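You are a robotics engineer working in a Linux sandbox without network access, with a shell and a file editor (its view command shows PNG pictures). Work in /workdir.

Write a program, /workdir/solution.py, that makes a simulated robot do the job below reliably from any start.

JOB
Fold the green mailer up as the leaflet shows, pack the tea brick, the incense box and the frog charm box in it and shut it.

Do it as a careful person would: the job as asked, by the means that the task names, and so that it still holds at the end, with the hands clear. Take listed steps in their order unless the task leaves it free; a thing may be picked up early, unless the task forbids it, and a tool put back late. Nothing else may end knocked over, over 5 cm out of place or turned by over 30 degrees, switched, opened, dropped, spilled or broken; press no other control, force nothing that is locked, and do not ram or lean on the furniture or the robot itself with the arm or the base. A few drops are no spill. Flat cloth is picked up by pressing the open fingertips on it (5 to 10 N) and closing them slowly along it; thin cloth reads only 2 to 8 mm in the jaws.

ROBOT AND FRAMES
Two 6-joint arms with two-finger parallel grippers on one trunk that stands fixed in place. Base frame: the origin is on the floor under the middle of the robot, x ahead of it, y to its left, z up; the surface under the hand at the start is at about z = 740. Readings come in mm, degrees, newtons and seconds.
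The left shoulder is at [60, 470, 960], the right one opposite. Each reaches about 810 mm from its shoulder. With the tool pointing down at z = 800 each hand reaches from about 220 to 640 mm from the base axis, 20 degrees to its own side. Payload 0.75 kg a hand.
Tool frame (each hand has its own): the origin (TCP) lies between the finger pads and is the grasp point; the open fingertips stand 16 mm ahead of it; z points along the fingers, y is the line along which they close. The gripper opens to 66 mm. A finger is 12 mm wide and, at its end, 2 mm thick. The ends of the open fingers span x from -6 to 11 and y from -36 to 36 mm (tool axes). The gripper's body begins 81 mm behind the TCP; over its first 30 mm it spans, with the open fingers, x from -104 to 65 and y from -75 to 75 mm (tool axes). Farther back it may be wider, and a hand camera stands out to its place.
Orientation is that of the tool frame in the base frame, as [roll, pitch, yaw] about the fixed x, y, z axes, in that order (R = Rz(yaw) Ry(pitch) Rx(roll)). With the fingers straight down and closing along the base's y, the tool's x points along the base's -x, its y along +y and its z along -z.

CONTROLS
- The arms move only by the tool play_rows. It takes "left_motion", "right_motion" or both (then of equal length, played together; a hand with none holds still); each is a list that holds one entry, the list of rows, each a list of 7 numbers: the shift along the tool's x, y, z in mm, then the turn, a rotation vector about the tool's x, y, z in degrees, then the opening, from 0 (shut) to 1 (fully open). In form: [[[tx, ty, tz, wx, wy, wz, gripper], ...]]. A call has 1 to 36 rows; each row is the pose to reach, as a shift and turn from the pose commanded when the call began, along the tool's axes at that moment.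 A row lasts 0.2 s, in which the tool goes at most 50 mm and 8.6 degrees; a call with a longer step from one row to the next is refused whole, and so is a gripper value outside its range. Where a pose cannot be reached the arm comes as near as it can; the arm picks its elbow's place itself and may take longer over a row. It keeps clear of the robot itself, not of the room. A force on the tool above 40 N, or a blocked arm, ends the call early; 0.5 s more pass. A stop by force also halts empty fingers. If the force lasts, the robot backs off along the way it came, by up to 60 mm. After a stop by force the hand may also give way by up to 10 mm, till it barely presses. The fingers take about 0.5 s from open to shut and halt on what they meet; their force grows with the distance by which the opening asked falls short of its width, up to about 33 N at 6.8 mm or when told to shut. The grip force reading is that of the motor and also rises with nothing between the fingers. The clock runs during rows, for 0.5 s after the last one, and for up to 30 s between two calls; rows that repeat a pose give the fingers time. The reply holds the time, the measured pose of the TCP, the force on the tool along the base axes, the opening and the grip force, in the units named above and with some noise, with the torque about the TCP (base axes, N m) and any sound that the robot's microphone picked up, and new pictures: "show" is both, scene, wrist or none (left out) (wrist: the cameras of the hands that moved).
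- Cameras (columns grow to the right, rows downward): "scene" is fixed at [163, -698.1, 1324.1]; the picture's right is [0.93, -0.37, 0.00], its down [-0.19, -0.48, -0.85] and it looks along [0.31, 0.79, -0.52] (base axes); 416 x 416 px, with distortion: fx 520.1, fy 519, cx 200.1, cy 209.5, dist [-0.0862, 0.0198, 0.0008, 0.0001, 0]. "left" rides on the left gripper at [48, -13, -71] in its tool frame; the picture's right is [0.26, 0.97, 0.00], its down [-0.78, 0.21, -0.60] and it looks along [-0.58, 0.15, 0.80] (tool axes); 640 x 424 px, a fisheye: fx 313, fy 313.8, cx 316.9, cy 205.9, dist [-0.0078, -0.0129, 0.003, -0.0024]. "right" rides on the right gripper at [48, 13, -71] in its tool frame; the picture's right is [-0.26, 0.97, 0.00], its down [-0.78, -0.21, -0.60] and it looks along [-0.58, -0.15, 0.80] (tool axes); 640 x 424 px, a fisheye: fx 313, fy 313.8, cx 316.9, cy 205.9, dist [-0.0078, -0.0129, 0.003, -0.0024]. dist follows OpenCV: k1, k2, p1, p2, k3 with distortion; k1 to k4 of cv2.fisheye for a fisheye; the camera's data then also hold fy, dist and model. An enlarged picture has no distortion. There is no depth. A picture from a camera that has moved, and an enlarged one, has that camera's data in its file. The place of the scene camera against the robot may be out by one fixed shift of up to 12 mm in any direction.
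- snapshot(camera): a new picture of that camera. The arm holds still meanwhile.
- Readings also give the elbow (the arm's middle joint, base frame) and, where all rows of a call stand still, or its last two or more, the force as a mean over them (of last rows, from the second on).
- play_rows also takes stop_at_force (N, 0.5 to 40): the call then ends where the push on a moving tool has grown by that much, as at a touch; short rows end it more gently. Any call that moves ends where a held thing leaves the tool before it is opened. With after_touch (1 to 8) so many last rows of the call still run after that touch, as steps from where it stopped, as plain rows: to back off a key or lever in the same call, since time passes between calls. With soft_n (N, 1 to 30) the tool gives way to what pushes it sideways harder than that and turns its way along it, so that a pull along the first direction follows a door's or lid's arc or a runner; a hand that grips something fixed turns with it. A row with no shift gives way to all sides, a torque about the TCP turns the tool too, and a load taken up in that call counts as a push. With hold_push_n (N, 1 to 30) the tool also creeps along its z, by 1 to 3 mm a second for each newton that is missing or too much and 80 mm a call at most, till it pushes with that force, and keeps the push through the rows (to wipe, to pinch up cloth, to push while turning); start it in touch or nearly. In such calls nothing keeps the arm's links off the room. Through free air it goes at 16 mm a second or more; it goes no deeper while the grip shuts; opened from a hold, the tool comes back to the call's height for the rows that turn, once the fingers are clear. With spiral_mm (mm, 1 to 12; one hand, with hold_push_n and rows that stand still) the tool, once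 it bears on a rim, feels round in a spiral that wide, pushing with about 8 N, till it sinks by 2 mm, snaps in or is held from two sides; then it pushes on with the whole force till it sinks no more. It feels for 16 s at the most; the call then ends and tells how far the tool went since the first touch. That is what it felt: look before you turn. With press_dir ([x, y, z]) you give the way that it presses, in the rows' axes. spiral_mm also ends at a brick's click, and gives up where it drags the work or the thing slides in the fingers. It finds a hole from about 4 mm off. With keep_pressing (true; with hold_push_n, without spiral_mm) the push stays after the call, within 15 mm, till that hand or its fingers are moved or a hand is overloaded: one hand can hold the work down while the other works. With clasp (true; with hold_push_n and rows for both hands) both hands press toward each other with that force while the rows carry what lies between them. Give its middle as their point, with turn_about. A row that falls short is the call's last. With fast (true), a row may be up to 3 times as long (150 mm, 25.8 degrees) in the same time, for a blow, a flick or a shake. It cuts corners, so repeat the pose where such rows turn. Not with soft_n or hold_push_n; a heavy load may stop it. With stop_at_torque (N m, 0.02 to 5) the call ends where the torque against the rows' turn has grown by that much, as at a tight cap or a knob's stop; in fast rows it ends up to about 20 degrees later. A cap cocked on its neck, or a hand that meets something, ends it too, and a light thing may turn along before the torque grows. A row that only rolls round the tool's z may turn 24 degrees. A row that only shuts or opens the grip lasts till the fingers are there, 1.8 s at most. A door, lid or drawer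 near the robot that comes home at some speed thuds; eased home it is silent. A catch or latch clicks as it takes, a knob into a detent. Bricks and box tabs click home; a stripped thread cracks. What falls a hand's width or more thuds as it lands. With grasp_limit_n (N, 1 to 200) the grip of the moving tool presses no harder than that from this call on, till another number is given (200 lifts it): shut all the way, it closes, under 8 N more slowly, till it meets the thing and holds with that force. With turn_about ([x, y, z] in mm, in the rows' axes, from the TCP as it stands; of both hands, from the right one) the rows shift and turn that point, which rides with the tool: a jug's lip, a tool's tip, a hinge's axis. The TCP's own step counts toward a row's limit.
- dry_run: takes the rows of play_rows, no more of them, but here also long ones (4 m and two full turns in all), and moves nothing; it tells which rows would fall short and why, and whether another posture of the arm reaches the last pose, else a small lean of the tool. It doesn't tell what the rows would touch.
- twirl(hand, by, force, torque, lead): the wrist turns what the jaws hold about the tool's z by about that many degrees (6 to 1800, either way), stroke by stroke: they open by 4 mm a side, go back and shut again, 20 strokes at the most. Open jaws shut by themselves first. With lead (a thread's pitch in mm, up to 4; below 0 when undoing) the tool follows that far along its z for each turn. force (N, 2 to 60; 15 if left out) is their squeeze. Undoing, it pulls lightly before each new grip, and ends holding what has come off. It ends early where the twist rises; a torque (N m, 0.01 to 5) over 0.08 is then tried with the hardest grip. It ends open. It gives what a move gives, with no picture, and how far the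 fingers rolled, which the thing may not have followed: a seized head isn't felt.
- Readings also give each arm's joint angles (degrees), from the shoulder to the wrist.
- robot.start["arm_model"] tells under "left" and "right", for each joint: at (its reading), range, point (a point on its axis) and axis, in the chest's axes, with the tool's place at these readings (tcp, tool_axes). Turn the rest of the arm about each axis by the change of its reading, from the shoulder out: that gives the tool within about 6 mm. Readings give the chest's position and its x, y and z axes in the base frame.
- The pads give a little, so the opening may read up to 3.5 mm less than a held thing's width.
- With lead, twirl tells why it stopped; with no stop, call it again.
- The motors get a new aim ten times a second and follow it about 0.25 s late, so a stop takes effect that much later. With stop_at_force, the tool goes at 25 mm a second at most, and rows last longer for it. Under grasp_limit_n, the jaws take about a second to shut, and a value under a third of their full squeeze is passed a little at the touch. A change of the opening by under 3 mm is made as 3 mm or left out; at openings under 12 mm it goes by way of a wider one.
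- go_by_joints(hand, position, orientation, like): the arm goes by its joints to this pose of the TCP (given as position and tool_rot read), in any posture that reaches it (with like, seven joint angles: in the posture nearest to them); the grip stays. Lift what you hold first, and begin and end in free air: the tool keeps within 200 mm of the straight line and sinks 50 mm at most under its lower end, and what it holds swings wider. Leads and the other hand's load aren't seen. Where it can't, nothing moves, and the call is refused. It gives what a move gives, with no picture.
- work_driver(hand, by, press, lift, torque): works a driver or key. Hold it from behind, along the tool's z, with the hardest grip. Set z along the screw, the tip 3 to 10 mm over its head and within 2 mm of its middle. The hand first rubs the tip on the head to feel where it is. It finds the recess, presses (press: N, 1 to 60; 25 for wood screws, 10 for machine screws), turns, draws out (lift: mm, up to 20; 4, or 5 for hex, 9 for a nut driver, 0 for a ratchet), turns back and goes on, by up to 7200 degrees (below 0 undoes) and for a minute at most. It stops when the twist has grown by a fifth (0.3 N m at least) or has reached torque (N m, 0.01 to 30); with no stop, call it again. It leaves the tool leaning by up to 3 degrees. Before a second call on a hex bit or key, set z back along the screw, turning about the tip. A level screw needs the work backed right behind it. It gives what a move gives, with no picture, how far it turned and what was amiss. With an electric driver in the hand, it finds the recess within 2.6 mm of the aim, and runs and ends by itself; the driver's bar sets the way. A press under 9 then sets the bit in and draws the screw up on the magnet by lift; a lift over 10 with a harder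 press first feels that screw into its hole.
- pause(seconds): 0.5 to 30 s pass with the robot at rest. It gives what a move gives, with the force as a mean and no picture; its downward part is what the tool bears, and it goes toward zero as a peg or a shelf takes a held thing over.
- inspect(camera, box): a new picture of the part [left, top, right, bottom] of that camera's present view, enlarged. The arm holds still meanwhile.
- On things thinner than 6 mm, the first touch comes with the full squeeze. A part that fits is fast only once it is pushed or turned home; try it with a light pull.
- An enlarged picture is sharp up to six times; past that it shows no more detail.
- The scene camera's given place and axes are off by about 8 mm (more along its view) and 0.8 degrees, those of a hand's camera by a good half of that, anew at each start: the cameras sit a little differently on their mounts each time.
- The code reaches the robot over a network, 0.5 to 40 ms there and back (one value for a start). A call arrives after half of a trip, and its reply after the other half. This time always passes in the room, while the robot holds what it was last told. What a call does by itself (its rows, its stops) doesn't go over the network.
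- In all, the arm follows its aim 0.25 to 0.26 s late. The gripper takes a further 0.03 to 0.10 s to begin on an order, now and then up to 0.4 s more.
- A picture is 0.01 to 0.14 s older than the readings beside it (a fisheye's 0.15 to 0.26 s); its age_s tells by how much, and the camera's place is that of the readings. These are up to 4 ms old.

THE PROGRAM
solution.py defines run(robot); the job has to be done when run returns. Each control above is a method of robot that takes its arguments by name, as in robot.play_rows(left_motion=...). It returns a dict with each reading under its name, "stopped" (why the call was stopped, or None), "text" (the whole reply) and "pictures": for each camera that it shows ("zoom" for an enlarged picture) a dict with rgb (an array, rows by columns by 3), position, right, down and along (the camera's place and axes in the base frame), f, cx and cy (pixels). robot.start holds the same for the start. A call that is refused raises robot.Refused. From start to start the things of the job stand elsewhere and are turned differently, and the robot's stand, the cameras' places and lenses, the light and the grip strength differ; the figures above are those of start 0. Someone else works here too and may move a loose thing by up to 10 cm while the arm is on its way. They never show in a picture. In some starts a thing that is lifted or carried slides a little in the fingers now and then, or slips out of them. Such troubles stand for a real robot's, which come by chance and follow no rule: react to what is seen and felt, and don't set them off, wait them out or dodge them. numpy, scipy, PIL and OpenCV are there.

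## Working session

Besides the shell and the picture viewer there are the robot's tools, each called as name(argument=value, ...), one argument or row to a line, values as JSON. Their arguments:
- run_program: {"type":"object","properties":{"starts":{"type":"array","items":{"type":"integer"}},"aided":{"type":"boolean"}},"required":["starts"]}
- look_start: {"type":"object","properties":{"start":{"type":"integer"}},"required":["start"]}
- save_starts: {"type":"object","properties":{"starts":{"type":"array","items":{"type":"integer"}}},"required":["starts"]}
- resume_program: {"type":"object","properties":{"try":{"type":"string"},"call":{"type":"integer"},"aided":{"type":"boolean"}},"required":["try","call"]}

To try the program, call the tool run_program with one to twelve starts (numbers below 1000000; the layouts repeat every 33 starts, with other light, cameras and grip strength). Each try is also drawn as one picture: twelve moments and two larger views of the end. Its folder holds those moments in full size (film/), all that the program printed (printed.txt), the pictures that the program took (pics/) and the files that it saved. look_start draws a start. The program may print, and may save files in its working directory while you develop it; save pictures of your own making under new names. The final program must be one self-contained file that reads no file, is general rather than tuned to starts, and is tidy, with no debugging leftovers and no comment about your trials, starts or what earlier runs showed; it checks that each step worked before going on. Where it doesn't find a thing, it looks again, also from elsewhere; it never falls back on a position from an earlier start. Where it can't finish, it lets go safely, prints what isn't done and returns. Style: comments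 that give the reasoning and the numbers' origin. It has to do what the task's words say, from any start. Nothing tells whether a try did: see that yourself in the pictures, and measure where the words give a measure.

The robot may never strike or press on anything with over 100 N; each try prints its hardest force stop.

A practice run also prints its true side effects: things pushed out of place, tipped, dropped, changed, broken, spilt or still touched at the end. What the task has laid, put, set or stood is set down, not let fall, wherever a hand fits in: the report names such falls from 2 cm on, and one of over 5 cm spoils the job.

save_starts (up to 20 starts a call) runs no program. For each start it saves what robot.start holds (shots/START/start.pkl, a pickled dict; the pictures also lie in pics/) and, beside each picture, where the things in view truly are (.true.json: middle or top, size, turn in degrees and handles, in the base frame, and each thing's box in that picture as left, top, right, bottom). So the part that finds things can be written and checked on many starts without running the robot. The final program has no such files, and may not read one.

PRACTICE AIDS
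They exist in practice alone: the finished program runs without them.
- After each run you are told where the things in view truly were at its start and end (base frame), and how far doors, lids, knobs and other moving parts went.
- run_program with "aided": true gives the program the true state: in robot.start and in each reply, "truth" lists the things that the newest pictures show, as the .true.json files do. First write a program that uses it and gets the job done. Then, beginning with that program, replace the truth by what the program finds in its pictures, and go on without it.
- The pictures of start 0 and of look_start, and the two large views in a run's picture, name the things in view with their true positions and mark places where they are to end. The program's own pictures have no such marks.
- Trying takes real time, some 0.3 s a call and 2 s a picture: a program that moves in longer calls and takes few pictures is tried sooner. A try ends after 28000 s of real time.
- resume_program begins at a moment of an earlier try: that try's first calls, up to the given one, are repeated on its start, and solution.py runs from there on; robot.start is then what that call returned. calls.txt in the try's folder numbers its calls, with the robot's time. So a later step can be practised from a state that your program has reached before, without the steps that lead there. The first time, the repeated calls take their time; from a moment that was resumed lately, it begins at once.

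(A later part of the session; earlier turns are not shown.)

resume_program(
  try="076_start22",
  call=546,
  aided=true,
)

```text
start 22: the program ran to its end; ended at 1409 s after 108 calls; force stops 0; side effects: none; picture: runs/078_start22/film.png
truly, at the start (base frame, mm): green mailer middle [340.0, 6.0, 741.0], turned -85.0 degrees; tea brick middle [444.0, 275.0, 748.0], turned 142.0 degrees; green mailer inside top [344.0, 7.0, 743.0], turned -85.0 degrees; incense box middle [358.0, -316.0, 748.0], turned 128.0 degrees; frog charm box middle [476.0, -252.0, 748.0], turned 73.0 degrees; green mailer left back ear middle [413.0, 120.0, 741.0], turned to 0.0 degrees (shut 90.0, open 0.0); green mailer left outer wall middle [329.0, 128.0, 741.0], turned to -0.0 degrees (shut 90.0, open 0.0); green mailer left wall top middle [326.0, 164.0, 741.0], turned to -0.0 degrees (shut 90.0, open 0.0); green mailer left inner wall middle [323.0, 200.0, 741.0], turned to -0.0 degrees (shut 90.0, open 0.0); green mailer left lid wing middle [496.0, 122.0, 741.0], turned to 0.0 degrees (shut 90.0, open 0.0); green mailer back wall middle [424.0, 14.0, 741.0], turned to -0.0 degrees (shut 90.0, open 0.0); green mailer left front ear middle [248.0, 106.0, 741.0], turned to -0.0 degrees (shut 90.0, open 0.0); green mailer lid middle [506.0, 21.0, 741.0], turned to -0.0 degrees (shut 90.0, open 0.0); green mailer front wall middle [257.0, -1.0, 741.0], turned to 0.0 degrees (shut 90.0, open 0.0); green mailer right inner wall middle [358.0, -188.0, 741.0], turned to -0.0 degrees (shut 90.0, open 0.0); green mailer tuck flap middle [584.0, 28.0, 741.0], turned to -0.0 degrees (shut 90.0, open 0.0)
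truly, at the end (base frame, mm): green mailer middle [398.0, 1.0, 741.0], turned -94.0 degrees; tea brick middle [444.0, 275.0, 748.0], turned 142.0 degrees; green mailer inside top [402.0, 0.0, 743.0], turned -94.0 degrees; incense box middle [358.0, -316.0, 748.0], turned 128.0 degrees; frog charm box middle [476.0, -252.0, 748.0], turned 73.0 degrees; green mailer right wall top middle [393.0, -84.0, 808.0], turned to 93.7 degrees (shut 90.0, open 0.0); green mailer right lid wing middle [389.0, -75.0, 818.0], turned to 92.6 degrees (shut 90.0, open 0.0); green mailer left wall top middle [404.0, 86.0, 809.0], turned to 85.5 degrees (shut 90.0, open 0.0); green mailer left lid wing middle [399.0, 77.0, 818.0], turned to 91.9 degrees (shut 90.0, open 0.0); small teal cup middle [450.0, -500.0, 759.0], turned -90.0 degrees; small yellow cup middle [360.0, -500.0, 759.0], turned -90.0 degrees; green mailer right outer wall middle [392.0, -88.0, 775.0], turned to 89.6 degrees (shut 90.0, open 0.0); green mailer left outer wall middle [404.0, 89.0, 775.0], turned to 89.6 degrees (shut 90.0, open 0.0); white mug lid middle [345.0, 490.0, 755.0], turned -90.0 degrees; green mailer right back ear middle [420.0, -86.0, 773.0], turned to 89.5 degrees (shut 90.0, open 0.0); green mailer right inner wall middle [393.0, -81.0, 775.0], turned to 85.7 degrees (shut 90.0, open 0.0)
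truly, parts that move: green mailer left back ear turns from 90 (shut) to 0 (open) degrees: 0 at the start, 0 to 89.5 on the way, 89.4 at the end; green mailer left outer wall turns from 90 (shut) to 0 (open) degrees: -0 at the start, -0 to 89.6 on the way, 89.6 at the end; green mailer left wall top turns from 90 (shut) to 0 (open) degrees: -0 at the start, -0 to 85.6 on the way, 85.5 at the end; green mailer left inner wall turns from 90 (shut) to 0 (open) degrees: -0 at the start, -0 to 93.8 on the way, 93.8 at the end; green mailer left lid wing turns from 90 (shut) to 0 (open) degrees: 0 at the start, 0 to 169.2 on the way, 91.9 at the end; green mailer back wall turns from 90 (shut) to 0 (open) degrees: -0 at the start, -0 to 91.2 on the way, 91 at the end; green mailer left front ear turns from 90 (shut) to 0 (open) degrees: -0 at the start, -0 to 89.5 on the way, 89.4 at the end; green mailer lid turns from 90 (shut) to 0 (open) degrees: -0 at the start, -1.3 to 86.2 on the way, 52 at the end
iss 1.3 2.4 -3.0 F 2 0 0 gap 46.0 0.3 | oF 2 3 13 | m 396.4 -2.0 -2.4 0.0 W+=101.3
wing at 49.5 44.6 118.2 miss 1.3 2.7 -2.4 F -1 1 -2 gap 8.8 1.2 | oF 1 2 15 | m 397.6 -3.0 -3.4 0.0 lid=-0.7 W+=169.2
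rest own 0,-1,-0 oth 1,-1,0 m 397 -3 -3 0 | W+=92.0
   choose (90, 0, 70) 25.4
   choose (90, 0, -25, -52) 12.0
front held at 25.2 306.6 263.8 miss -0.8 -0.7 -0.4 F 1 -1 -0 gap 29.9 0.0 | oF 2 3 17 | m 396.0 -4.0 -3.3 0.0 back=89.8 W+=99.4
wing at 53.2 118.4 122.5 miss 3.9 2.4 2.0 F 5 0 -2 gap 28.6 0.0 | oF 1 1 17 | m 395.6 -4.0 -3.6 0.0 W+=101.9 W-=13.0
wing at 47.2 107.6 121.2 miss 5.5 1.6 0.7 F 5 0 -1 gap 44.6 0.1 | oF 2 0 17 | m 395.1 -4.1 -3.9 0.0 W+=103.1 W-=33.1
wing at 36.0 69.6 118.1 miss -0.9 0.7 -2.4 F -1 1 -0 gap 45.8 0.2 | oF 1 2 16 | m 395.2 -4.1 -3.8 0.0 W-=110.0
wing at 47.2 43.6 116.9 miss -0.9 1.7 -3.7 F -3 2 -0 gap 13.0 0.1 | oF 1 1 16 | m 396.2 -3.0 -3.1 0.0 W-=165.2
rest own 2,0,-0 oth -1,0,0 m 397 -5 -4 0 | W+=92.2 W-=92.6
   choose (90, 0, 30, -30) 22.3
   pin [ 10. -85.  70.] [ 0.   0.7 -0.7]
   press [ 2.  0. 23.]
0 at 46.4 -31.4 185.8 miss 1.1 -1.4 3.6 F 1 -2 1 gap 43.9 0.2 | oF -1 1 24 | m 397.9 -1.0 -3.8 0.0 lid=1.1 tuck=60.2 T-=93.9
6 at 38.0 -31.3 171.0 miss 1.2 -1.3 8.7 F 4 -3 4 gap 35.0 0.6 | oF -1 -1 24 | m 397.9 -1.0 -3.8 0.0 lid=2.2 tuck=88.3
12 at 27.1 -31.2 160.5 miss 1.4 -1.2 12.8 F 3 -2 4 gap 32.0 0.2 | oF -2 -1 24 | m 397.9 -1.0 -3.8 0.0 back=90.5 lid=7.8 tuck=105.2
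18 at 7.0 -32.2 147.1 miss 2.4 -2.2 13.9 F 2 -1 5 gap 35.0 0.7 | oF -1 -2 24 | m 397.9 -1.0 -3.8 0.0 lid=16.8 tuck=110.2
24 at -7.0 -33.3 127.9 miss 2.8 -3.3 14.7 F -0 1 5 gap 37.1 2.6 | oF -1 -0 23 | m 397.9 -1.0 -3.8 0.0 lid=31.2 tuck=115.9
30 at -16.0 -34.0 98.0 miss 0.0 -4.0 8.0 F -0 -1 3 gap 46.9 2.1 | oF -1 -2 24 | m 398.1 -1.0 -3.5 0.0 lid=52.1
36 at -14.6 -34.0 88.4 miss 0.6 -4.0 6.8 F 1 -2 3 gap 52.9 2.6 | oF -1 -1 24 | m 398.1 -1.0 -3.5 0.0 lid=57.8 tuck=116.9
entered own 1,-4,7 oth 1,-1,-1 m 398 -1 -3 0 | 
down at -38.6 -30.1 77.8 miss 6.1 -0.1 7.0 F 6 -4 3 gap 66.0 0.0 | oF -1 -2 23 | m 398.1 -1.0 -3.5 0.0 front=89.8 back=91.2 lid=83.5 tuck=62.2
6 at -38.9 -30.0 77.4 miss 5.8 -0.0 6.6 F 2 1 4 gap 66.0 0.0 | oF -1 -1 25 | m 397.9 -1.0 -3.8 0.0 tuck=60.3
12 at -39.0 -29.7 76.3 miss 5.6 0.3 5.5 F 4 -4 9 gap 66.0 0.2 | oF -1 -1 24 | m 397.9 -1.0 -3.8 0.0 lid=85.0 tuck=55.9
20 at -39.5 -29.4 74.9 miss 5.1 0.6 4.1 F 5 -3 14 gap 66.0 0.3 | oF -1 -1 25 | m 397.9 -1.0 -3.8 0.0 front=91.1 lid=86.2 tuck=49.0
shut own -2,1,1 oth 1,2,0 m 398 1 -4 0 | I-=85.7
```

```bash
cd /workdir; cat runs/078_start22/printed.txt | head -20; cat runs/078_start22/marks.txt; RUN=078 dev/v.sh 3 520 'v*'
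```

```text
   choose (180, 0, 30) 32.0
   choose (-90, 0, -46, -35) 10.8
front held at 12.7 299.4 266.0 miss -0.0 0.5 1.4 F 1 -0 1 gap 0.0 25.0 | oF -5 -7 25 | m 389.0 6.0 -5.8 0.0 back=89.6 lid=0.3 T-=94.9 I-=84.9
pinched at 50.0 47.1 196.3 miss 1.3 1.1 -2.5 F 2 -1 -1 gap 1.8 32.2 | oF -3 -5 24 | m 389.1 6.0 -5.6 0.0 lid=-1.2 tuck=7.8
roll at 33.9 46.7 190.2 miss 2.7 0.7 -1.1 F 1 0 0 gap 1.9 32.2 | oF -3 -5 24 | m 389.1 6.0 -5.6 0.0 lid=-0.4 tuck=39.5
roll at 22.2 47.0 176.0 miss 1.4 1.0 0.6 F 1 1 1 gap 1.9 32.2 | oF -2 -5 25 | m 389.1 6.0 -5.6 0.0 lid=1.0 tuck=71.7
roll at 21.4 47.3 158.7 miss 0.6 1.3 2.3 F -3 2 1 gap 1.8 32.0 | oF -3 -6 24 | m 389.1 6.0 -5.6 0.0 tuck=105.4
roll at 21.5 47.3 156.1 miss -0.2 1.3 2.3 F -3 4 2 gap 1.8 32.5 | oF -3 -6 26 | m 389.1 6.0 -5.6 0.0 lid=1.8 tuck=110.1
rest own 1,-0,-2 oth 2,1,-1 m 397 -1 -2 0 | lid=0.8 tuck=58.7
   choose (90, 0, 70) 25.4
   choose (90, 0, -25, -52) 13.7
front held at -5.4 307.4 266.7 miss -0.0 -0.1 2.1 F 0 0 0 gap 32.8 0.1 | oF 2 4 14 | m 396.6 -1.2 -2.2 0.0 
wing at 52.8 118.0 122.2 miss 3.1 1.7 1.6 F 6 -1 -1 gap 28.4 0.0 | oF 2 4 14 | m 396.4 -1.6 -2.3 0.0 back=91.1 W+=9.8
wing at 46.3 109.8 122.0 miss 4.2 3.4 1.4 F 3 2 -1 gap 43.6 0.1 | oF 1 1 15 | m 396.4 -1.5 -2.2 1.0 W+=26.6
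wing at 38.4 71.6 117.7 miss 1.3 2.4 -3.0 F 2 0 0 gap 46.0 0.3 | oF 2 3 13 | m 396.4 -2.0 -2.4 0.0 W+=101.3
wing at 49.5 44.6 118.2 miss 1.3 2.7 -2.4 F -1 1 -2 gap 8.8 1.2 | oF 1 2 15 | m 397.6 -3.0 -3.4 0.0 lid=-0.7 W+=169.2
rest own 0,-1,-0 oth 1,-1,0 m 397 -3 -3 0 | W+=92.0
   choose (90, 0, 70) 25.4
   choose (90, 0, -25, -52) 12.0
front held at 25.2 306.6 263.8 miss -0.8 -0.7 -0.4 F 1 -1 -0 gap 29.9 0.0 | oF 2 3 17 | m 396.0 -4.0 -3.3 0.0 back=89.8 W+=99.4
tuck 570
wing1 592
wing-1 614
shut 654
```

View /workdir/tmp/s.png

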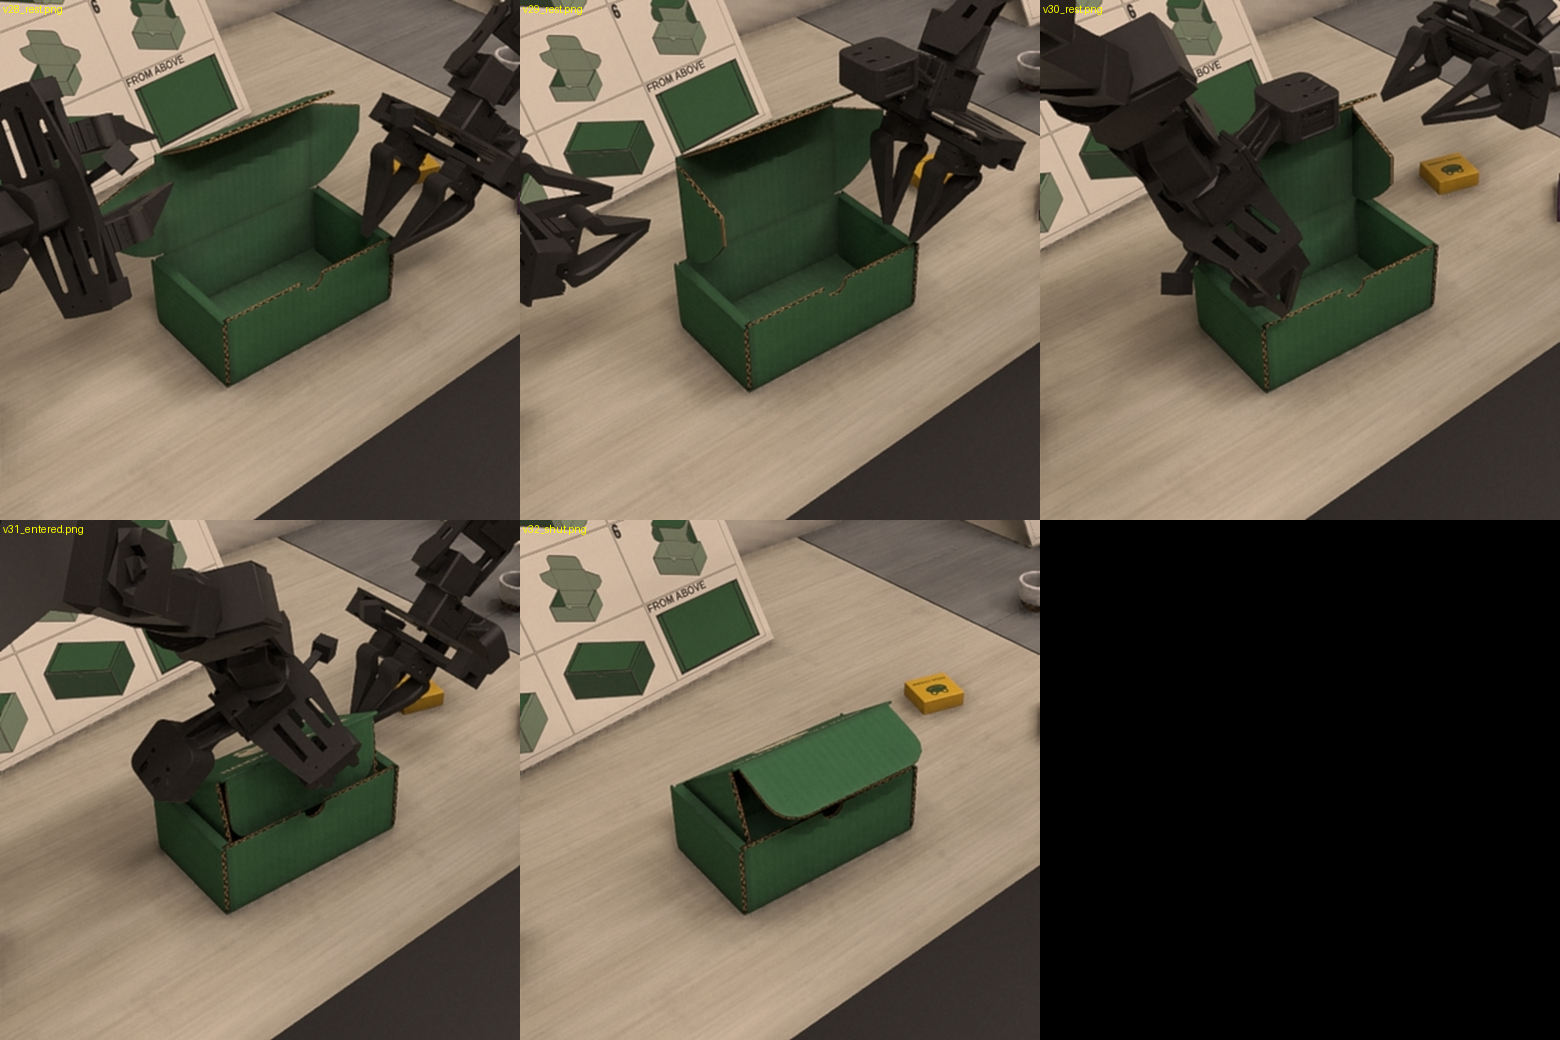

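```bash
cd /workdir/src; python3 - <<'E'
s=open('g_fold.py').read()
s=s.replace('''        def stroke(look, aside, y):
            def at(angle, grip=0.):
                pose = Pose((-117.8 + depth, y, CARD / 2), ry(-90) @ upright(look, 0, aside), grip)''','''        def stroke(look, aside):
            # As far out as the finger's flank, which widens by 25 degrees, still misses the side wall.
            y = -74 - depth * sin(aside) / cos(aside) + (3 + .47 * depth / cos(aside)) / cos(aside)

            def at(angle, grip=0.):
                pose = Pose((-117.8 + depth, y, CARD / 2), ry(-90) @ upright(look, 0, aside), grip)''')
s=s.replace('''        options = {(look, 0, aside, y): stroke(look, aside, y)
                   for look in (90, -90) for aside, y in ((-25, -52), (-33, -48), (-40, -42), (-46, -35))}
        enter, pull''','''        options = {(look, 0, aside): stroke(look, aside) for look in (90, -90) for aside in (-25, -33, -40, -46)}
        enter, pull''')
open('g_fold.py','w').write(s)
s=open('h_shut.py').read()
a=s.index('        def stroke(look, aside, y):'); b=s.index('        options = {(look, 0, aside, y)')
s=s[:a]+'''        def stroke(look, aside, y):
            def wedge(lid, tuck):
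                shape, lean = {'lid': lid, 'tuck': tuck}, np.interp(lid, (0, 50, 72), (0, -18, -25))
                point = self.spot('tuck', vec(TUCK + np.interp(lid, (50, 72), (34, 22)), y, -.5), shape)
                normal, on_lid = self.placed('lid', shape)[0][:, 2], self.spot('lid', vec(TUCK, y, -.5), shape)
                gap = (on_lid - point) @ normal / (ry(lean)[:, 0] @ normal) + np.interp(tuck, (60, 100), (15, 0))
                push = -UP * np.interp(tuck, (first + 15, first + 40), (0, 4))
                return finger_at(point, ry(lean) @ upright(look, 0, aside), X, np.clip(gap / 66, 0, 1), push)
            poses = [wedge(lid, tuck) for tuck in [first, *steps(first, 118, 6)]]
            poses += [wedge(angle, np.interp(angle, (50, 72), (118, 106))) for angle in steps(lid, 72, 3)]
            last = poses[-1]
            on_lid = self.placed('lid', {'lid': 72})
            point = on_lid[0].T @ (last.at + last.axes[:, 1] * np.sign(last.axes[0, 1]) * 33 * last.grip - on_lid[1])
            press = [finger_at(self.spot('lid', point, {'lid': angle}), ry(np.interp(angle, (72, 78), (-25, 3))) @ upright(look, 0, aside),
                               -X, np.interp(angle, (72, 75, 80), (last.grip, last.grip + .05, 1)), -5 * UP) for angle in steps(72, 90, 1.5)]
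            return [poses[0].moved(-50 * poses[0].axes[:, 2]), *poses], press
'''+s[b:]
s=s.replace("        self.go(arm, *press, speed=8)\n        self.peek('down')","        for k in range(0, len(press), 4):\n            self.go(arm, *press[k:k + 4], speed=8)\n            self.peek('down')")
s=s.replace("for force in (6, 12, 20):","for force in (12, 20):")
open('h_shut.py','w').write(s)
E
M=385,8,0 python3 dry.py t5.py 2>&1 | tail -30; cat > t6.py <<'E'
def trial(b):
    b.face(1); b.shut(); b.mark('shut')
E
ST=078/wing-1 ./mk.sh t6.py
```

```text
   choose (0, 0, 30) 29.16071142830416
   choose (-90, 0, -46) 6.76752893579188
rest       left ease/deck/hand/table [15 53 50 48] right ease/deck/hand/table [29 80 50 37]
   choose (90, 0, 70) 25.38931517796221
   choose (90, 0, -33) 16.67625228545927
rest       left ease/deck/hand/table [ 15 126  50  45] right ease/deck/hand/table [29 82 50 82]
   choose (90, 0, 70) 25.389315177962175
   choose (90, 0, -25) 12.0
rest       left ease/deck/hand/table [33 82 50 89] right ease/deck/hand/table [ 35 103  50  45]
   choose (-90, 0, 20, -10) 24.18103534736374
   pin [ 10. -85.  70.] [ 0.   0.7 -0.7]
entered    left ease/deck/hand/table [ 27  72  49 117] right ease/deck/hand/table [ 16 101  50  83]
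shut       left ease/deck/hand/table [ 29  77  20 124] right ease/deck/hand/table [ 16 101  50  83]
cpu 4078_start22 ['wing-1 614']
```

resume_program(
  try="078_start22",
  call=614,
  aided=true,
)

```text
start 22: the program ran to its end; ended at 1415 s after 48 calls; force stops 0; side effects: none; picture: runs/079_start22/film.png
truly, at the start (base frame, mm): green mailer middle [340.0, 6.0, 741.0], turned -85.0 degrees; tea brick middle [444.0, 275.0, 748.0], turned 142.0 degrees; green mailer inside top [344.0, 7.0, 743.0], turned -85.0 degrees; incense box middle [358.0, -316.0, 748.0], turned 128.0 degrees; frog charm box middle [476.0, -252.0, 748.0], turned 73.0 degrees; green mailer left back ear middle [413.0, 120.0, 741.0], turned to 0.0 degrees (shut 90.0, open 0.0); green mailer left outer wall middle [329.0, 128.0, 741.0], turned to -0.0 degrees (shut 90.0, open 0.0); green mailer left wall top middle [326.0, 164.0, 741.0], turned to -0.0 degrees (shut 90.0, open 0.0); green mailer left inner wall middle [323.0, 200.0, 741.0], turned to -0.0 degrees (shut 90.0, open 0.0); green mailer left lid wing middle [496.0, 122.0, 741.0], turned to 0.0 degrees (shut 90.0, open 0.0); green mailer back wall middle [424.0, 14.0, 741.0], turned to -0.0 degrees (shut 90.0, open 0.0); green mailer left front ear middle [248.0, 106.0, 741.0], turned to -0.0 degrees (shut 90.0, open 0.0); green mailer lid middle [506.0, 21.0, 741.0], turned to -0.0 degrees (shut 90.0, open 0.0); green mailer front wall middle [257.0, -1.0, 741.0], turned to 0.0 degrees (shut 90.0, open 0.0); green mailer right inner wall middle [358.0, -188.0, 741.0], turned to -0.0 degrees (shut 90.0, open 0.0); green mailer tuck flap middle [584.0, 28.0, 741.0], turned to -0.0 degrees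 (shut 90.0, open 0.0)
truly, at the end (base frame, mm): green mailer middle [398.0, -1.0, 741.0], turned -93.0 degrees; tea brick middle [444.0, 275.0, 748.0], turned 142.0 degrees; green mailer inside top [402.0, -2.0, 743.0], turned -93.0 degrees; incense box middle [358.0, -316.0, 748.0], turned 128.0 degrees; frog charm box middle [476.0, -252.0, 748.0], turned 73.0 degrees; green mailer right wall top middle [393.0, -86.0, 808.0], turned to 93.7 degrees (shut 90.0, open 0.0); green mailer left wall top middle [403.0, 84.0, 809.0], turned to 85.5 degrees (shut 90.0, open 0.0); small teal cup middle [450.0, -500.0, 759.0], turned -90.0 degrees; small yellow cup middle [360.0, -500.0, 759.0], turned -90.0 degrees; green mailer right outer wall middle [392.0, -90.0, 775.0], turned to 89.6 degrees (shut 90.0, open 0.0); green mailer left outer wall middle [403.0, 87.0, 775.0], turned to 89.6 degrees (shut 90.0, open 0.0); white mug lid middle [345.0, 490.0, 755.0], turned -90.0 degrees; green mailer right back ear middle [420.0, -88.0, 773.0], turned to 89.5 degrees (shut 90.0, open 0.0); green mailer right lid wing middle [395.0, -77.0, 782.0], turned to 92.6 degrees (shut 90.0, open 0.0); green mailer left front ear middle [374.0, 85.0, 774.0], turned to 89.5 degrees (shut 90.0, open 0.0); green mailer left lid wing middle [404.0, 74.0, 782.0], turned to 92.0 degrees (shut 90.0, open 0.0)
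truly, parts that move: green mailer left back ear turns from 90 (shut) to 0 (open) degrees: 0 at the start, 0 to 89.5 on the way, 89.4 at the end; green mailer left outer wall turns from 90 (shut) to 0 (open) degrees: -0 at the start, -0 to 89.6 on the way, 89.6 at the end; green mailer left wall top turns from 90 (shut) to 0 (open) degrees: -0 at the start, -0 to 85.6 on the way, 85.5 at the end; green mailer left inner wall turns from 90 (shut) to 0 (open) degrees: -0 at the start, -0 to 93.8 on the way, 93.8 at the end; green mailer left lid wing turns from 90 (shut) to 0 (open) degrees: 0 at the start, 0 to 169.2 on the way, 92 at the end; green mailer back wall turns from 90 (shut) to 0 (open) degrees: -0 at the start, -0 to 91.2 on the way, 91.1 at the end; green mailer left front ear turns from 90 (shut) to 0 (open) degrees: -0 at the start, -0 to 89.5 on the way, 89.5 at the end; green mailer lid turns from 90 (shut) to 0 (open) degrees: -0 at the start, -1.3 to 91.5 on the way, 91.4 at the end
   choose (-90, 0, 30, -30) 15.7
   pin [ 10. -85.  70.] [ 0.   0.7 -0.7]
   press [ 1. -2. 24.]
0 at 44.6 -30.5 177.7 miss -0.7 -0.5 -4.5 F 4 -4 2 gap 43.9 0.1 | oF 0 -0 26 | m 397.7 -2.0 -3.7 0.0 lid=1.4 tuck=74.1 T-=93.8
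6 at 34.4 -30.1 155.0 miss -2.4 -0.1 -7.3 F -4 2 2 gap 35.3 0.7 | oF -1 -2 25 | m 397.7 -2.0 -3.7 0.0 lid=6.2 tuck=117.5
12 at 23.6 -29.1 136.2 miss -2.0 0.9 -11.6 F 2 -5 -1 gap 33.2 2.5 | oF 0 -1 26 | m 397.7 -2.0 -3.7 0.0 back=91.1 lid=7.0 tuck=133.3
18 at 4.9 -28.5 128.3 miss 0.6 1.5 -5.3 F 4 -3 2 gap 33.4 3.1 | oF -0 -1 26 | m 397.7 -2.0 -3.7 0.0 lid=24.1 tuck=128.8
24 at -10.6 -29.3 108.8 miss -0.1 0.7 -5.0 F 1 -2 3 gap 36.2 2.9 | oF -1 -2 27 | m 397.7 -2.0 -3.7 0.0 lid=44.4 tuck=126.3
! 635 ['stopped in row 7 (left hand): the held thing left the tool; the commanded pose is now the measured one']
30 at -24.7 -28.6 86.4 miss -2.6 1.4 -9.6 F -1 -1 -0 gap 37.7 3.0 | oF -0 -0 25 | m 397.7 -2.0 -3.7 0.0 lid=68.2 tuck=116.5
! 640 ['stopped in row 5 (left hand): the held thing left the tool; the commanded pose is now the measured one']
36 at -28.9 -28.0 78.0 miss 0.1 2.0 -6.5 F 2 -1 2 gap 34.0 4.6 | oF -0 -1 24 | m 397.9 -2.0 -3.8 0.0 lid=77.0 tuck=114.9
entered own 0,2,-6 oth 0,-2,-2 m 398 -2 -4 0 | 
down at -43.3 -24.4 78.0 miss -0.6 5.6 -8.3 F -3 3 0 gap 55.1 0.1 | oF -0 -2 24 | m 397.6 -2.0 -3.4 0.0 front=89.3 lid=86.1 tuck=93.4
down at -47.4 -25.9 73.0 miss 2.2 4.1 -6.7 F 1 -0 2 gap 65.8 0.5 | oF -0 -1 24 | m 397.6 -2.0 -3.4 0.0 lid=91.1 tuck=88.6
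down at -47.5 -27.0 71.9 miss 2.7 3.0 -0.7 F 3 -0 4 gap 65.8 0.0 | oF -0 -1 25 | m 397.6 -2.0 -3.4 0.0 
12 at -47.5 -27.0 71.5 miss 2.7 3.0 -1.0 F 1 1 12 gap 65.8 0.0 | oF -0 -1 23 | m 397.6 -2.0 -3.4 0.0 
20 at -47.5 -26.6 71.4 miss 2.7 3.4 -1.1 F -0 3 17 gap 65.6 0.0 | oF 1 -1 23 | m 397.6 -2.0 -3.4 0.0 
shut own -1,-1,1 oth 2,-1,1 m 398 -1 -3 0 |
```

```bash
cd /workdir
RUN=079 dev/v.sh 2 620 'v*'
```

```text
(no output)
```

View /workdir/tmp/s.png

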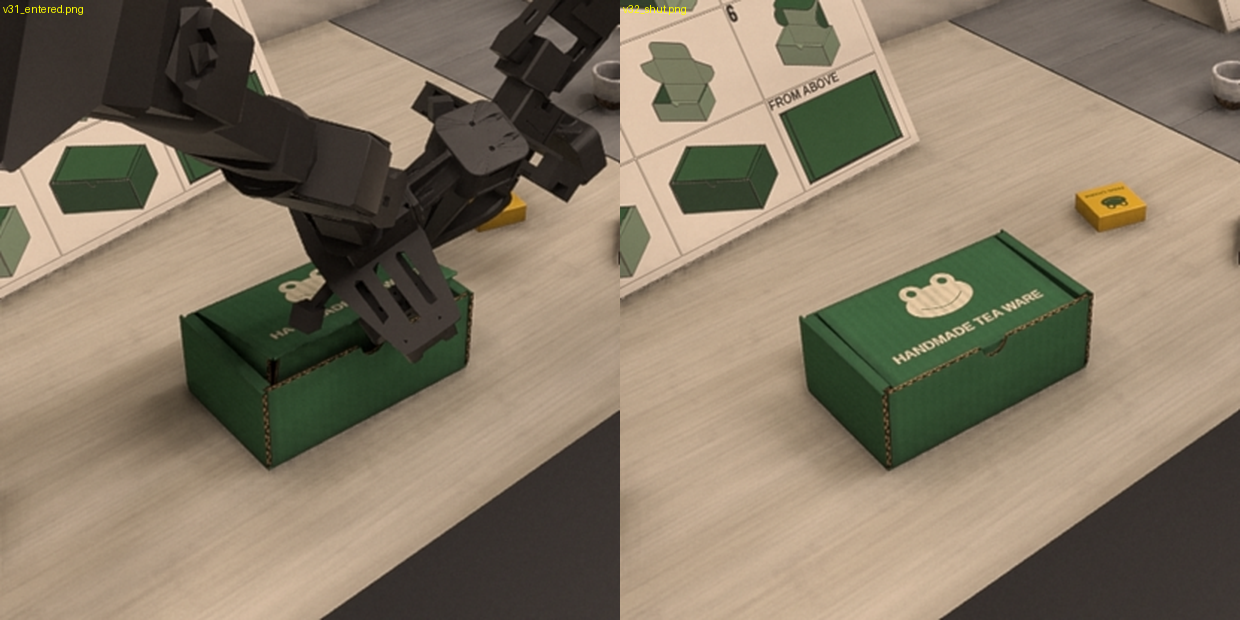

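```bash
cd /workdir/src; sed -i 's/(first + 15, first + 40), (0, 4))/(first + 15, first + 40), (0, 2.5))/' h_shut.py; cat d_see.py; ls ../shots/0 ../shots/0/pics; python3 - <<'E'
import json,glob
for f in sorted(glob.glob('/workdir/shots/3/pics/*.true.json')):
    J=json.load(open(f)); L=J if isinstance(J,list) else J.get('things',J)
    print(f,[ (t['name']) for t in L if 'mailer' not in t['name']])
    for t in L:
        if t['name'] in('tea brick',): print(t)
E
```

```text
# ---------------------------------------------------------------------------------------------------------------
# Seeing the mailer

def project(picture, points):
    """Pixels of points given in the base frame."""
    offset = np.atleast_2d(points) - picture['position']
    x, y, z = (offset @ picture[k] for k in ('right', 'down', 'along'))
    k = picture.get('dist')
    if picture.get('model') == 'fisheye':
        radius = np.hypot(x, y) + 1e-9
        angle = np.arctan2(radius, z)
        inner = np.minimum(angle, 1.3) ** 2  # the lens's polynomial means nothing outside the picture
        scale = angle * (1 + inner * (k[0] + inner * (k[1] + inner * (k[2] + inner * k[3])))) / radius
        u, v = x * scale, y * scale
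    else:
        u, v = x / np.maximum(z, 1), y / np.maximum(z, 1)
        if k is not None:
            square = np.minimum(u * u + v * v, 1)
            scale = 1 + square * (k[0] + square * k[1])
            u, v = u * scale, v * scale
    return np.c_[picture['f'] * u + picture['cx'], picture.get('fy', picture['f']) * v + picture['cy']]


def developed(picture):
    """The picture with two more layers: how green and how bright each pixel is."""
    rgb = cv2.GaussianBlur(picture['rgb'].astype(np.float32), (0, 0), .7) + 6
    return dict(picture, green=2 * rgb[..., 1] / (rgb[..., 0] + rgb[..., 2]) - 1, bright=rgb.mean(2))


def sample(layer, pixels, outside=-1.):
    pixels = pixels.astype(np.float32)
    rows = pixels.reshape(-1, 1, 2) if pixels.ndim == 2 else pixels
    found = cv2.remap(layer, rows[..., 0], rows[..., 1], cv2.INTER_LINEAR, borderValue=outside)
    return found.reshape(pixels.shape[:-1])


def shifted(picture, change):
    spin = turn(change[3:])
    return dict(picture, position=picture['position'] + change[:3],
                **{k: spin @ picture[k] for k in ('right', 'down', 'along')})


def search_blank(pictures, cell=4):
    """The flat blank's rough place: the best match of its shape with the green seen on the table."""
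    x, y = np.meshgrid(np.arange(-200, 960, cell), np.arange(-640, 640, cell), indexing='ij')
    ground = np.stack([x, y, np.full(x.shape, TABLE + CARD)], -1).reshape(-1, 3)
    votes = np.zeros(x.shape, np.float32)
    for picture in pictures:
        pixels = project(picture, ground).reshape(*x.shape, 2)
        green, bright = sample(picture['green'], pixels), sample(picture['bright'], pixels)
        votes += np.where(green > .25, 1, np.where(bright > 90, -1, 0))  # the dark arms tell nothing
    votes = np.clip(votes / 2, -1, 1)
    half, best = 320 // cell, (-1e9,)
    for yaw in range(-180, 180, 3):
        shape = np.zeros((2 * half + 1,) * 2, np.float32)
        for panel in PANELS.values():
            cv2.fillPoly(shape, [np.int32((panel[3] @ rz(yaw).T)[:, 1::-1] / cell + half + .5)], 1)
        shape = 2 * shape - cv2.dilate(shape, np.ones((13, 13)))
        _, score, _, (column, row) = cv2.minMaxLoc(cv2.matchTemplate(votes, shape, cv2.TM_CCORR) / np.abs(shape).sum())
        best = max(best, (score, x[row + half, 0], y[0, column + half], yaw))
    return Mailer(*map(float, best[1:])), best[0]


def edge_samples(outline, spacing=3):
    """Points along a panel's edges, and the edges' directions."""
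    found = []
    for a, b in zip(outline, np.roll(outline, -1, 0)):
        length = norm(b - a)
        if length > 6:
            along = (b - a) / length
            found += [(a + s * along, along) for s in np.linspace(2, length - 2, int(length / spacing))]
    return np.array(found)


PANEL_EDGES = {name: edge_samples(panel[3]) for name, panel in PANELS.items()}


def skyline(picture, mailer):
    """Where the model's green meets the background: panels, points on the flat blank, pixels, outward normals."""
    mask = np.zeros(picture['green'].shape, np.float32)
    names, flat, pixels, normals = [], [], [], []
    placed = mailer.placements()
    for name in PANELS:
        axes, shift = placed[name]
        face = UP * CARD / 2 * np.sign((picture['position'] - shift) @ axes[:, 2] - CARD / 2)
        points, along = PANEL_EDGES[name][:, 0] + face, PANEL_EDGES[name][:, 1]
        at, ahead, outside = (project(picture, (points + step) @ axes.T + shift)
                              for step in (0, along, np.cross(along, UP)))
        cv2.fillPoly(mask, [np.int32(at * 8)], 1, shift=3)
        normal = (ahead - at)[:, ::-1] * [1, -1]
        normal *= (np.sign(((outside - at) * normal).sum(1)) / (np.linalg.norm(normal, axis=1) + 1e-9))[:, None]
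        names += [list(PANELS).index(name)] * len(at)
        flat.append(points), pixels.append(at), normals.append(normal)
    flat, pixels, normals = map(np.vstack, (flat, pixels, normals))
    across = sample(mask, pixels[:, None] + normals[:, None] * vec(-4, 2.5, 5, 8)[:, None])
    keep = (across[:, 0] > .5) & (np.abs(across[:, 1:]).max(1) < .1)
    return np.array(names)[keep], flat[keep], pixels[keep], normals[keep]


def match_skyline(picture, mailer, span):
    """Pairs points of the model's skyline with the nearest step from green to table within `span` pixels."""
    names, flat, pixels, normals = skyline(picture, mailer)
    is_green = picture['green'] > .25
    if not len(names) or is_green.sum() < 200:
        return names[:0], flat[:0], pixels[:0], normals[:0]
    level, light = np.median(picture['green'][is_green]), np.median(picture['bright'][is_green])
    walk = np.arange(-span - 3, span + 3.1, .5)
    line = pixels[:, None] + normals[:, None] * walk[:, None]
    green, bright = sample(picture['green'], line) / level, sample(picture['bright'], line) / light
    # Half the card's greenness marks the edge; 3 pixels on it must be neither green nor the dark of a hand.
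    step = ((green[:, 6:-7] > .5) & (green[:, 7:-6] <= .5) & (green[:, :-13] > .7) & (green[:, 13:] < .3)
            & (bright[:, 13:] > .8))
    nearest = np.where(step, np.abs(walk[6:-7]), 1e9).argmin(1)
    rows = np.arange(len(names))
    before, after = green[rows, nearest + 6], green[rows, nearest + 7]
    found = pixels + normals * (walk[nearest + 6] + .5 * (before - .5) / np.maximum(before - after, 1e-6))[:, None]
    keep = step.any(1)
    return names[keep], flat[keep], found[keep], normals[keep]


def edge_misses(picture, mailer, matches):
    names, flat, found, normals = matches
    placed = mailer.placements()
    axes, shift = (np.array([placed[name][k] for name in PANELS])[names] for k in (0, 1))
    return ((project(picture, np.einsum('nij,nj->ni', axes, flat) + shift) - found) * normals).sum(1)


def robust_fit(misses, first, span):
    return least_squares(misses, first, loss='soft_l1' if span > 8 else 'cauchy', f_scale=max(.7, span / 6))


def fit_camera(picture, mailer, spans):
    """The picture with its camera moved so that the model lies on the blank, or None if it won't."""
    change = np.zeros(6)
    for span in spans:
        matches = match_skyline(shifted(picture, change), mailer, span)
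        if len(matches[0]) < 80:
            return None
        fit = robust_fit(lambda c: np.r_[edge_misses(shifted(picture, c), mailer, matches), c[:3] / 30, c[3:] / 8],
                         change, span)
        change = fit.x
    return shifted(picture, change) if np.median(np.abs(fit.fun)) < .4 else None


def fit_arms(views, mailer):
    """Finds the arms' errors and the blank's place from views (arm, joints, picture); returns the place and how
    many views of the worse arm agree with it."""
    arms = list({arm.name: arm for arm, _, _ in views}.values())
    # How large each error may be: the wrist sags most, and the foot is tied loosely since only the gap between
    # the two arms matters.
    spread = np.tile([.5, .5, .5, 1.5, 3, .5, 8, 3, 2, 3, 3, 3, .5, .5, .5], len(arms))
    for spans in ((40, 25, 15, 8, 5, 3), (20, 10, 5, 3, 3)):
        fitted = [(arm, q, picture, fit_camera(arm.camera(picture, q), mailer, spans)) for arm, q, picture in views]
        fitted = [view for view in fitted if view[3]]

        def misses(values):
            errors = dict(zip(arms, values[3:].reshape(-1, 15)))
            spin, origin = rz(values[2] - mailer.yaw), vec(*values[:2], TABLE)
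            found = []
            for arm, q, picture, seen in fitted:
                camera = arm.camera(picture, q, errors[arm])
                found += [camera['position'] - origin - spin @ (seen['position'] - mailer.origin),
                          120 * sum(np.cross(spin @ seen[k], camera[k]) for k in ('right', 'down', 'along'))]
            return np.r_[np.ravel(found), values[3:] / spread]

        first = np.r_[mailer.x, mailer.y, mailer.yaw, np.ravel([arm.errors for arm in arms])]
        fit = least_squares(misses, first, loss='soft_l1')
        for arm, errors in zip(arms, fit.x[3:].reshape(-1, 15)):
            arm.errors = errors
        mailer = Mailer(*fit.x[:3])
    agree = np.abs(fit.fun[:6 * len(fitted)]).reshape(-1, 6).max(1) < 4
    return mailer, min(sum(ok and view[0] is arm for ok, view in zip(agree, fitted)) for arm in arms)


../shots/0:
pics
start.pkl

../shots/0/pics:
000_left.json
000_left.png
000_left.true.json
000_right.json
000_right.png
000_right.true.json
000_scene.json
000_scene.png
000_scene.true.json
/workdir/shots/3/pics/000_left.true.json ['tea brick', 'incense box', 'frog charm box']
{'name': 'tea brick', 'centre': [579.0, 199.0, 748.0], 'size': [75.0, 46.0, 17.0], 'yaw': -59.0, 'tilt': 0, 'foot_top_z': [740.0, 757.0], 'box': [256, 210, 310, 248]}
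/workdir/shots/3/pics/000_right.true.json ['tea brick', 'incense box', 'frog charm box']
{'name': 'tea brick', 'centre': [579.0, 199.0, 748.0], 'size': [75.0, 46.0, 17.0], 'yaw': -59.0, 'tilt': 0, 'foot_top_z': [740.0, 757.0]}
/workdir/shots/3/pics/000_scene.true.json ['tea brick', 'incense box', 'frog charm box']
{'name': 'tea brick', 'centre': [579.0, 199.0, 748.0], 'size': [75.0, 46.0, 17.0], 'yaw': -59.0, 'tilt': 0, 'foot_top_z': [740.0, 757.0], 'box': [96, 249, 119, 281]}
```

```bash
cd /workdir; cat > tmp/lay.py <<'E'
import json,glob,pickle,numpy as np
exec(''.join(open(f).read() for f in sorted(glob.glob('/workdir/src/[a-e]_*.py'))))
LAY={}
for n in range(33):
    T={}
    for f in glob.glob(f'/workdir/shots/{n}/pics/*.true.json'):
        J=json.load(open(f))
        for t in (J if isinstance(J,list) else J['things']): T[t['name']]=t
    LAY[n]=T
pickle.dump(LAY,open('/workdir/tmp/lay.pkl','wb'))
st=pickle.load(open('/workdir/shots/14/start.pkl','rb')); A={1:Arm(st,'left'),-1:Arm(st,'right')}
print(A[1].upper,A[1].fore,A[1].reach,A[1].limits.T)
for n,T in LAY.items():
    m=T.get('green mailer'); s=f"{n:2d} M {m['centre'][0]:.0f},{m['centre'][1]:.0f},{wrap(m['yaw']+90):.0f} |" if m else f'{n} ? |'
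    for k in('tea brick','incense box','frog charm box'):
        t=T.get(k)
        if not t: s+=f' {k[:3]} ?'; continue
        c=np.array(t['centre']); best=None
        for lean in(0,12,24,36,48):
            for a in A.values():
              for fl in((0,180) if k[0]!='f' else (0,90,180,270)):
                for sg in(1,-1):
                    R=rz(t['yaw']+fl)@upright(0,sg*lean)
                    e=max(map(a.ease,a.postures(vec(*c[:2],745)-R@TIP,R)),default=0)
                    if e>22 and not best: best=(a.name[0],lean)
        s+=f" {k[:3]} {c[0]:.0f},{c[1]:.0f},{t['yaw']:.0f} {'x'.join('%.0f'%v for v in t['size'])} {best}"
    print(s)
E
python3 tmp/lay.py
```

```text
305.80992462639273 299.97831588299846 199.7166743163925 [[-175. -104.    2. -175. -105. -175.]
 [ 175.   70.  178.  175.  126.  175.]]
 0 M 309,25,25 | tea 473,244,-164 75x46x17 ('l', 0) inc 494,-119,6 70x36x16 ('r', 0) fro 559,-213,26 48x44x17 ('r', 0)
 1 M 355,115,-27 | tea 559,344,152 75x46x17 ('l', 0) inc 499,-146,-55 70x36x16 ('r', 0) fro 588,-175,-116 48x44x17 ('r', 12)
 2 M 245,-103,-2 | tea 529,277,173 75x46x17 ('l', 0) inc 540,-205,-133 70x36x16 ('r', 0) fro 553,-331,160 48x44x17 ('r', 0)
 3 M 342,55,-19 | tea 579,199,-59 75x46x17 ('l', 0) inc 560,-176,-109 70x36x16 ('r', 0) fro 450,-203,82 48x44x17 ('r', 0)
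 4 M 314,-37,-17 | tea 591,302,-176 75x46x17 ('l', 0) inc 591,-298,76 70x36x16 ('r', 0) fro 505,-339,-179 48x44x17 ('r', 0)
 5 M 309,30,6 | tea 446,246,71 75x46x17 ('l', 0) inc 415,-252,-166 70x36x16 ('r', 0) fro 293,-269,23 48x44x17 ('r', 0)
 6 M 260,7,-3 | tea 424,247,-97 75x46x17 ('l', 0) inc 340,-283,-109 70x36x16 ('r', 0) fro 465,-219,24 48x44x17 ('r', 0)
 7 M 317,63,-35 | tea 414,347,-149 75x46x17 ('l', 0) inc 614,-191,3 70x36x16 ('r', 12) fro 319,-303,161 48x44x17 ('r', 0)
 8 M 319,35,-9 | tea 484,343,-163 75x46x17 ('l', 0) inc 451,-265,-13 70x36x16 ('r', 0) fro 531,-176,119 48x44x17 ('r', 0)
 9 M 341,-35,1 | tea 485,315,140 75x46x17 ('l', 0) inc 612,-179,156 70x36x16 ('r', 24) fro 458,-210,-148 48x44x17 ('r', 0)
10 M 307,91,-16 | tea 493,356,175 75x46x17 ('l', 0) inc 469,-150,-18 70x36x16 ('r', 0) fro 554,-191,-7 48x44x17 ('r', 0)
11 M 301,-23,22 | tea 598,186,-117 75x46x17 None inc 498,-149,130 70x36x16 ('r', 0) fro 533,-333,-91 48x44x17 ('r', 0)
12 M 287,-28,-4 | tea 461,264,-96 75x46x17 ('l', 0) inc 530,-182,127 70x36x16 ('r', 0) fro 403,-249,-151 48x44x17 ('r', 0)
13 M 338,37,9 | tea 495,279,-47 75x46x17 ('l', 0) inc 460,-281,114 70x36x16 ('r', 0) fro 507,-137,34 48x44x17 ('r', 0)
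14 M 336,28,7 | tea 613,257,-56 75x46x17 ('l', 12) inc 611,-247,165 70x36x16 ('r', 12) fro 409,-309,163 48x44x17 ('r', 0)
15 M 300,86,7 | tea 506,316,121 75x46x17 ('l', 0) inc 563,-66,-23 70x36x16 None fro 420,-176,163 48x44x17 ('r', 0)
16 M 330,-129,4 | tea 437,205,-101 75x46x17 ('l', 0) inc 341,-417,-5 70x36x16 ('r', 0) fro 468,-385,-30 48x44x17 ('r', 0)
17 M 382,-42,-26 | tea 390,269,23 75x46x17 ('l', 0) inc 407,-294,151 70x36x16 ('r', 0) fro 547,-289,-166 48x44x17 ('r', 0)
18 M 311,-37,3 | tea 470,244,100 75x46x17 ('l', 0) inc 585,-204,-34 70x36x16 ('r', 12) fro 539,-322,-45 48x44x17 ('r', 0)
19 M 334,112,8 | tea 537,318,61 75x46x17 ('l', 0) inc 431,-199,112 70x36x16 ('r', 0) fro 615,-218,35 48x44x17 ('r', 12)
20 M 243,-48,8 | tea 483,245,-84 75x46x17 ('l', 0) inc 467,-272,-176 70x36x16 ('r', 0) fro 383,-267,99 48x44x17 ('r', 0)
21 M 312,101,-29 | tea 530,280,147 75x46x17 ('l', 0) inc 390,-233,-118 70x36x16 ('r', 0) fro 506,-216,-59 48x44x17 ('r', 0)
22 M 340,6,5 | tea 444,275,142 75x46x17 ('l', 0) inc 358,-316,128 70x36x16 ('r', 0) fro 476,-252,73 48x44x17 ('r', 0)
23 M 365,118,9 | tea 466,354,-22 75x46x17 ('l', 0) inc 575,-132,123 70x36x16 None fro 525,-41,-141 48x44x17 ('r', 24)
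24 M 339,6,-27 | tea 572,203,-3 75x46x17 ('l', 0) inc 509,-306,166 70x36x16 ('r', 0) fro 409,-312,-116 48x44x17 ('r', 0)
25 M 298,32,21 | tea 406,322,-40 75x46x17 ('l', 0) inc 542,-233,124 70x36x16 ('r', 0) fro 325,-260,68 48x44x17 ('r', 0)
26 M 270,-117,-14 | tea 521,165,-107 75x46x17 ('l', 0) inc 504,-309,30 70x36x16 ('r', 0) fro 329,-368,126 48x44x17 ('r', 0)
27 M 345,-12,12 | tea 569,204,139 75x46x17 ('l', 0) inc 384,-419,80 70x36x16 ('r', 0) fro 473,-331,-123 48x44x17 ('r', 0)
28 M 334,52,2 | tea 481,293,-70 75x46x17 ('l', 0) inc 513,-136,24 70x36x16 ('r', 0) fro 485,-242,136 48x44x17 ('r', 0)
29 M 355,-64,-40 | tea 488,185,100 75x46x17 ('l', 0) inc 417,-330,8 70x36x16 ('r', 0) fro 538,-345,-56 48x44x17 ('r', 0)
30 M 310,-38,6 | tea 512,290,165 75x46x17 ('l', 0) inc 460,-271,-6 70x36x16 ('r', 0) fro 613,-210,70 48x44x17 ('r', 12)
31 M 263,-39,-4 | tea 400,332,-1 75x46x17 ('l', 0) inc 431,-293,-68 70x36x16 ('r', 0) fro 527,-231,134 48x44x17 ('r', 0)
32 M 338,-20,38 | tea 390,294,169 75x46x17 ('l', 0) inc 584,-216,17 70x36x16 ('r', 12) fro 373,-249,-164 48x44x17 ('r', 0)
```

```bash
cd /workdir; python3 - <<'E'
from PIL import Image
import numpy as np
ims=[Image.open(f'shots/{n}/pics/000_{c}.png').resize((400,265)) for n in (0,1,2,3,4,5,6,7,8,10,11,12) for c in('left','right')]
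S=Image.new('RGB',(1600,265*6))
for k,i in enumerate(ims): S.paste(i,(k%4*400,k//4*265))
S.save('tmp/s.png')
E
```

```text
(no output)
```

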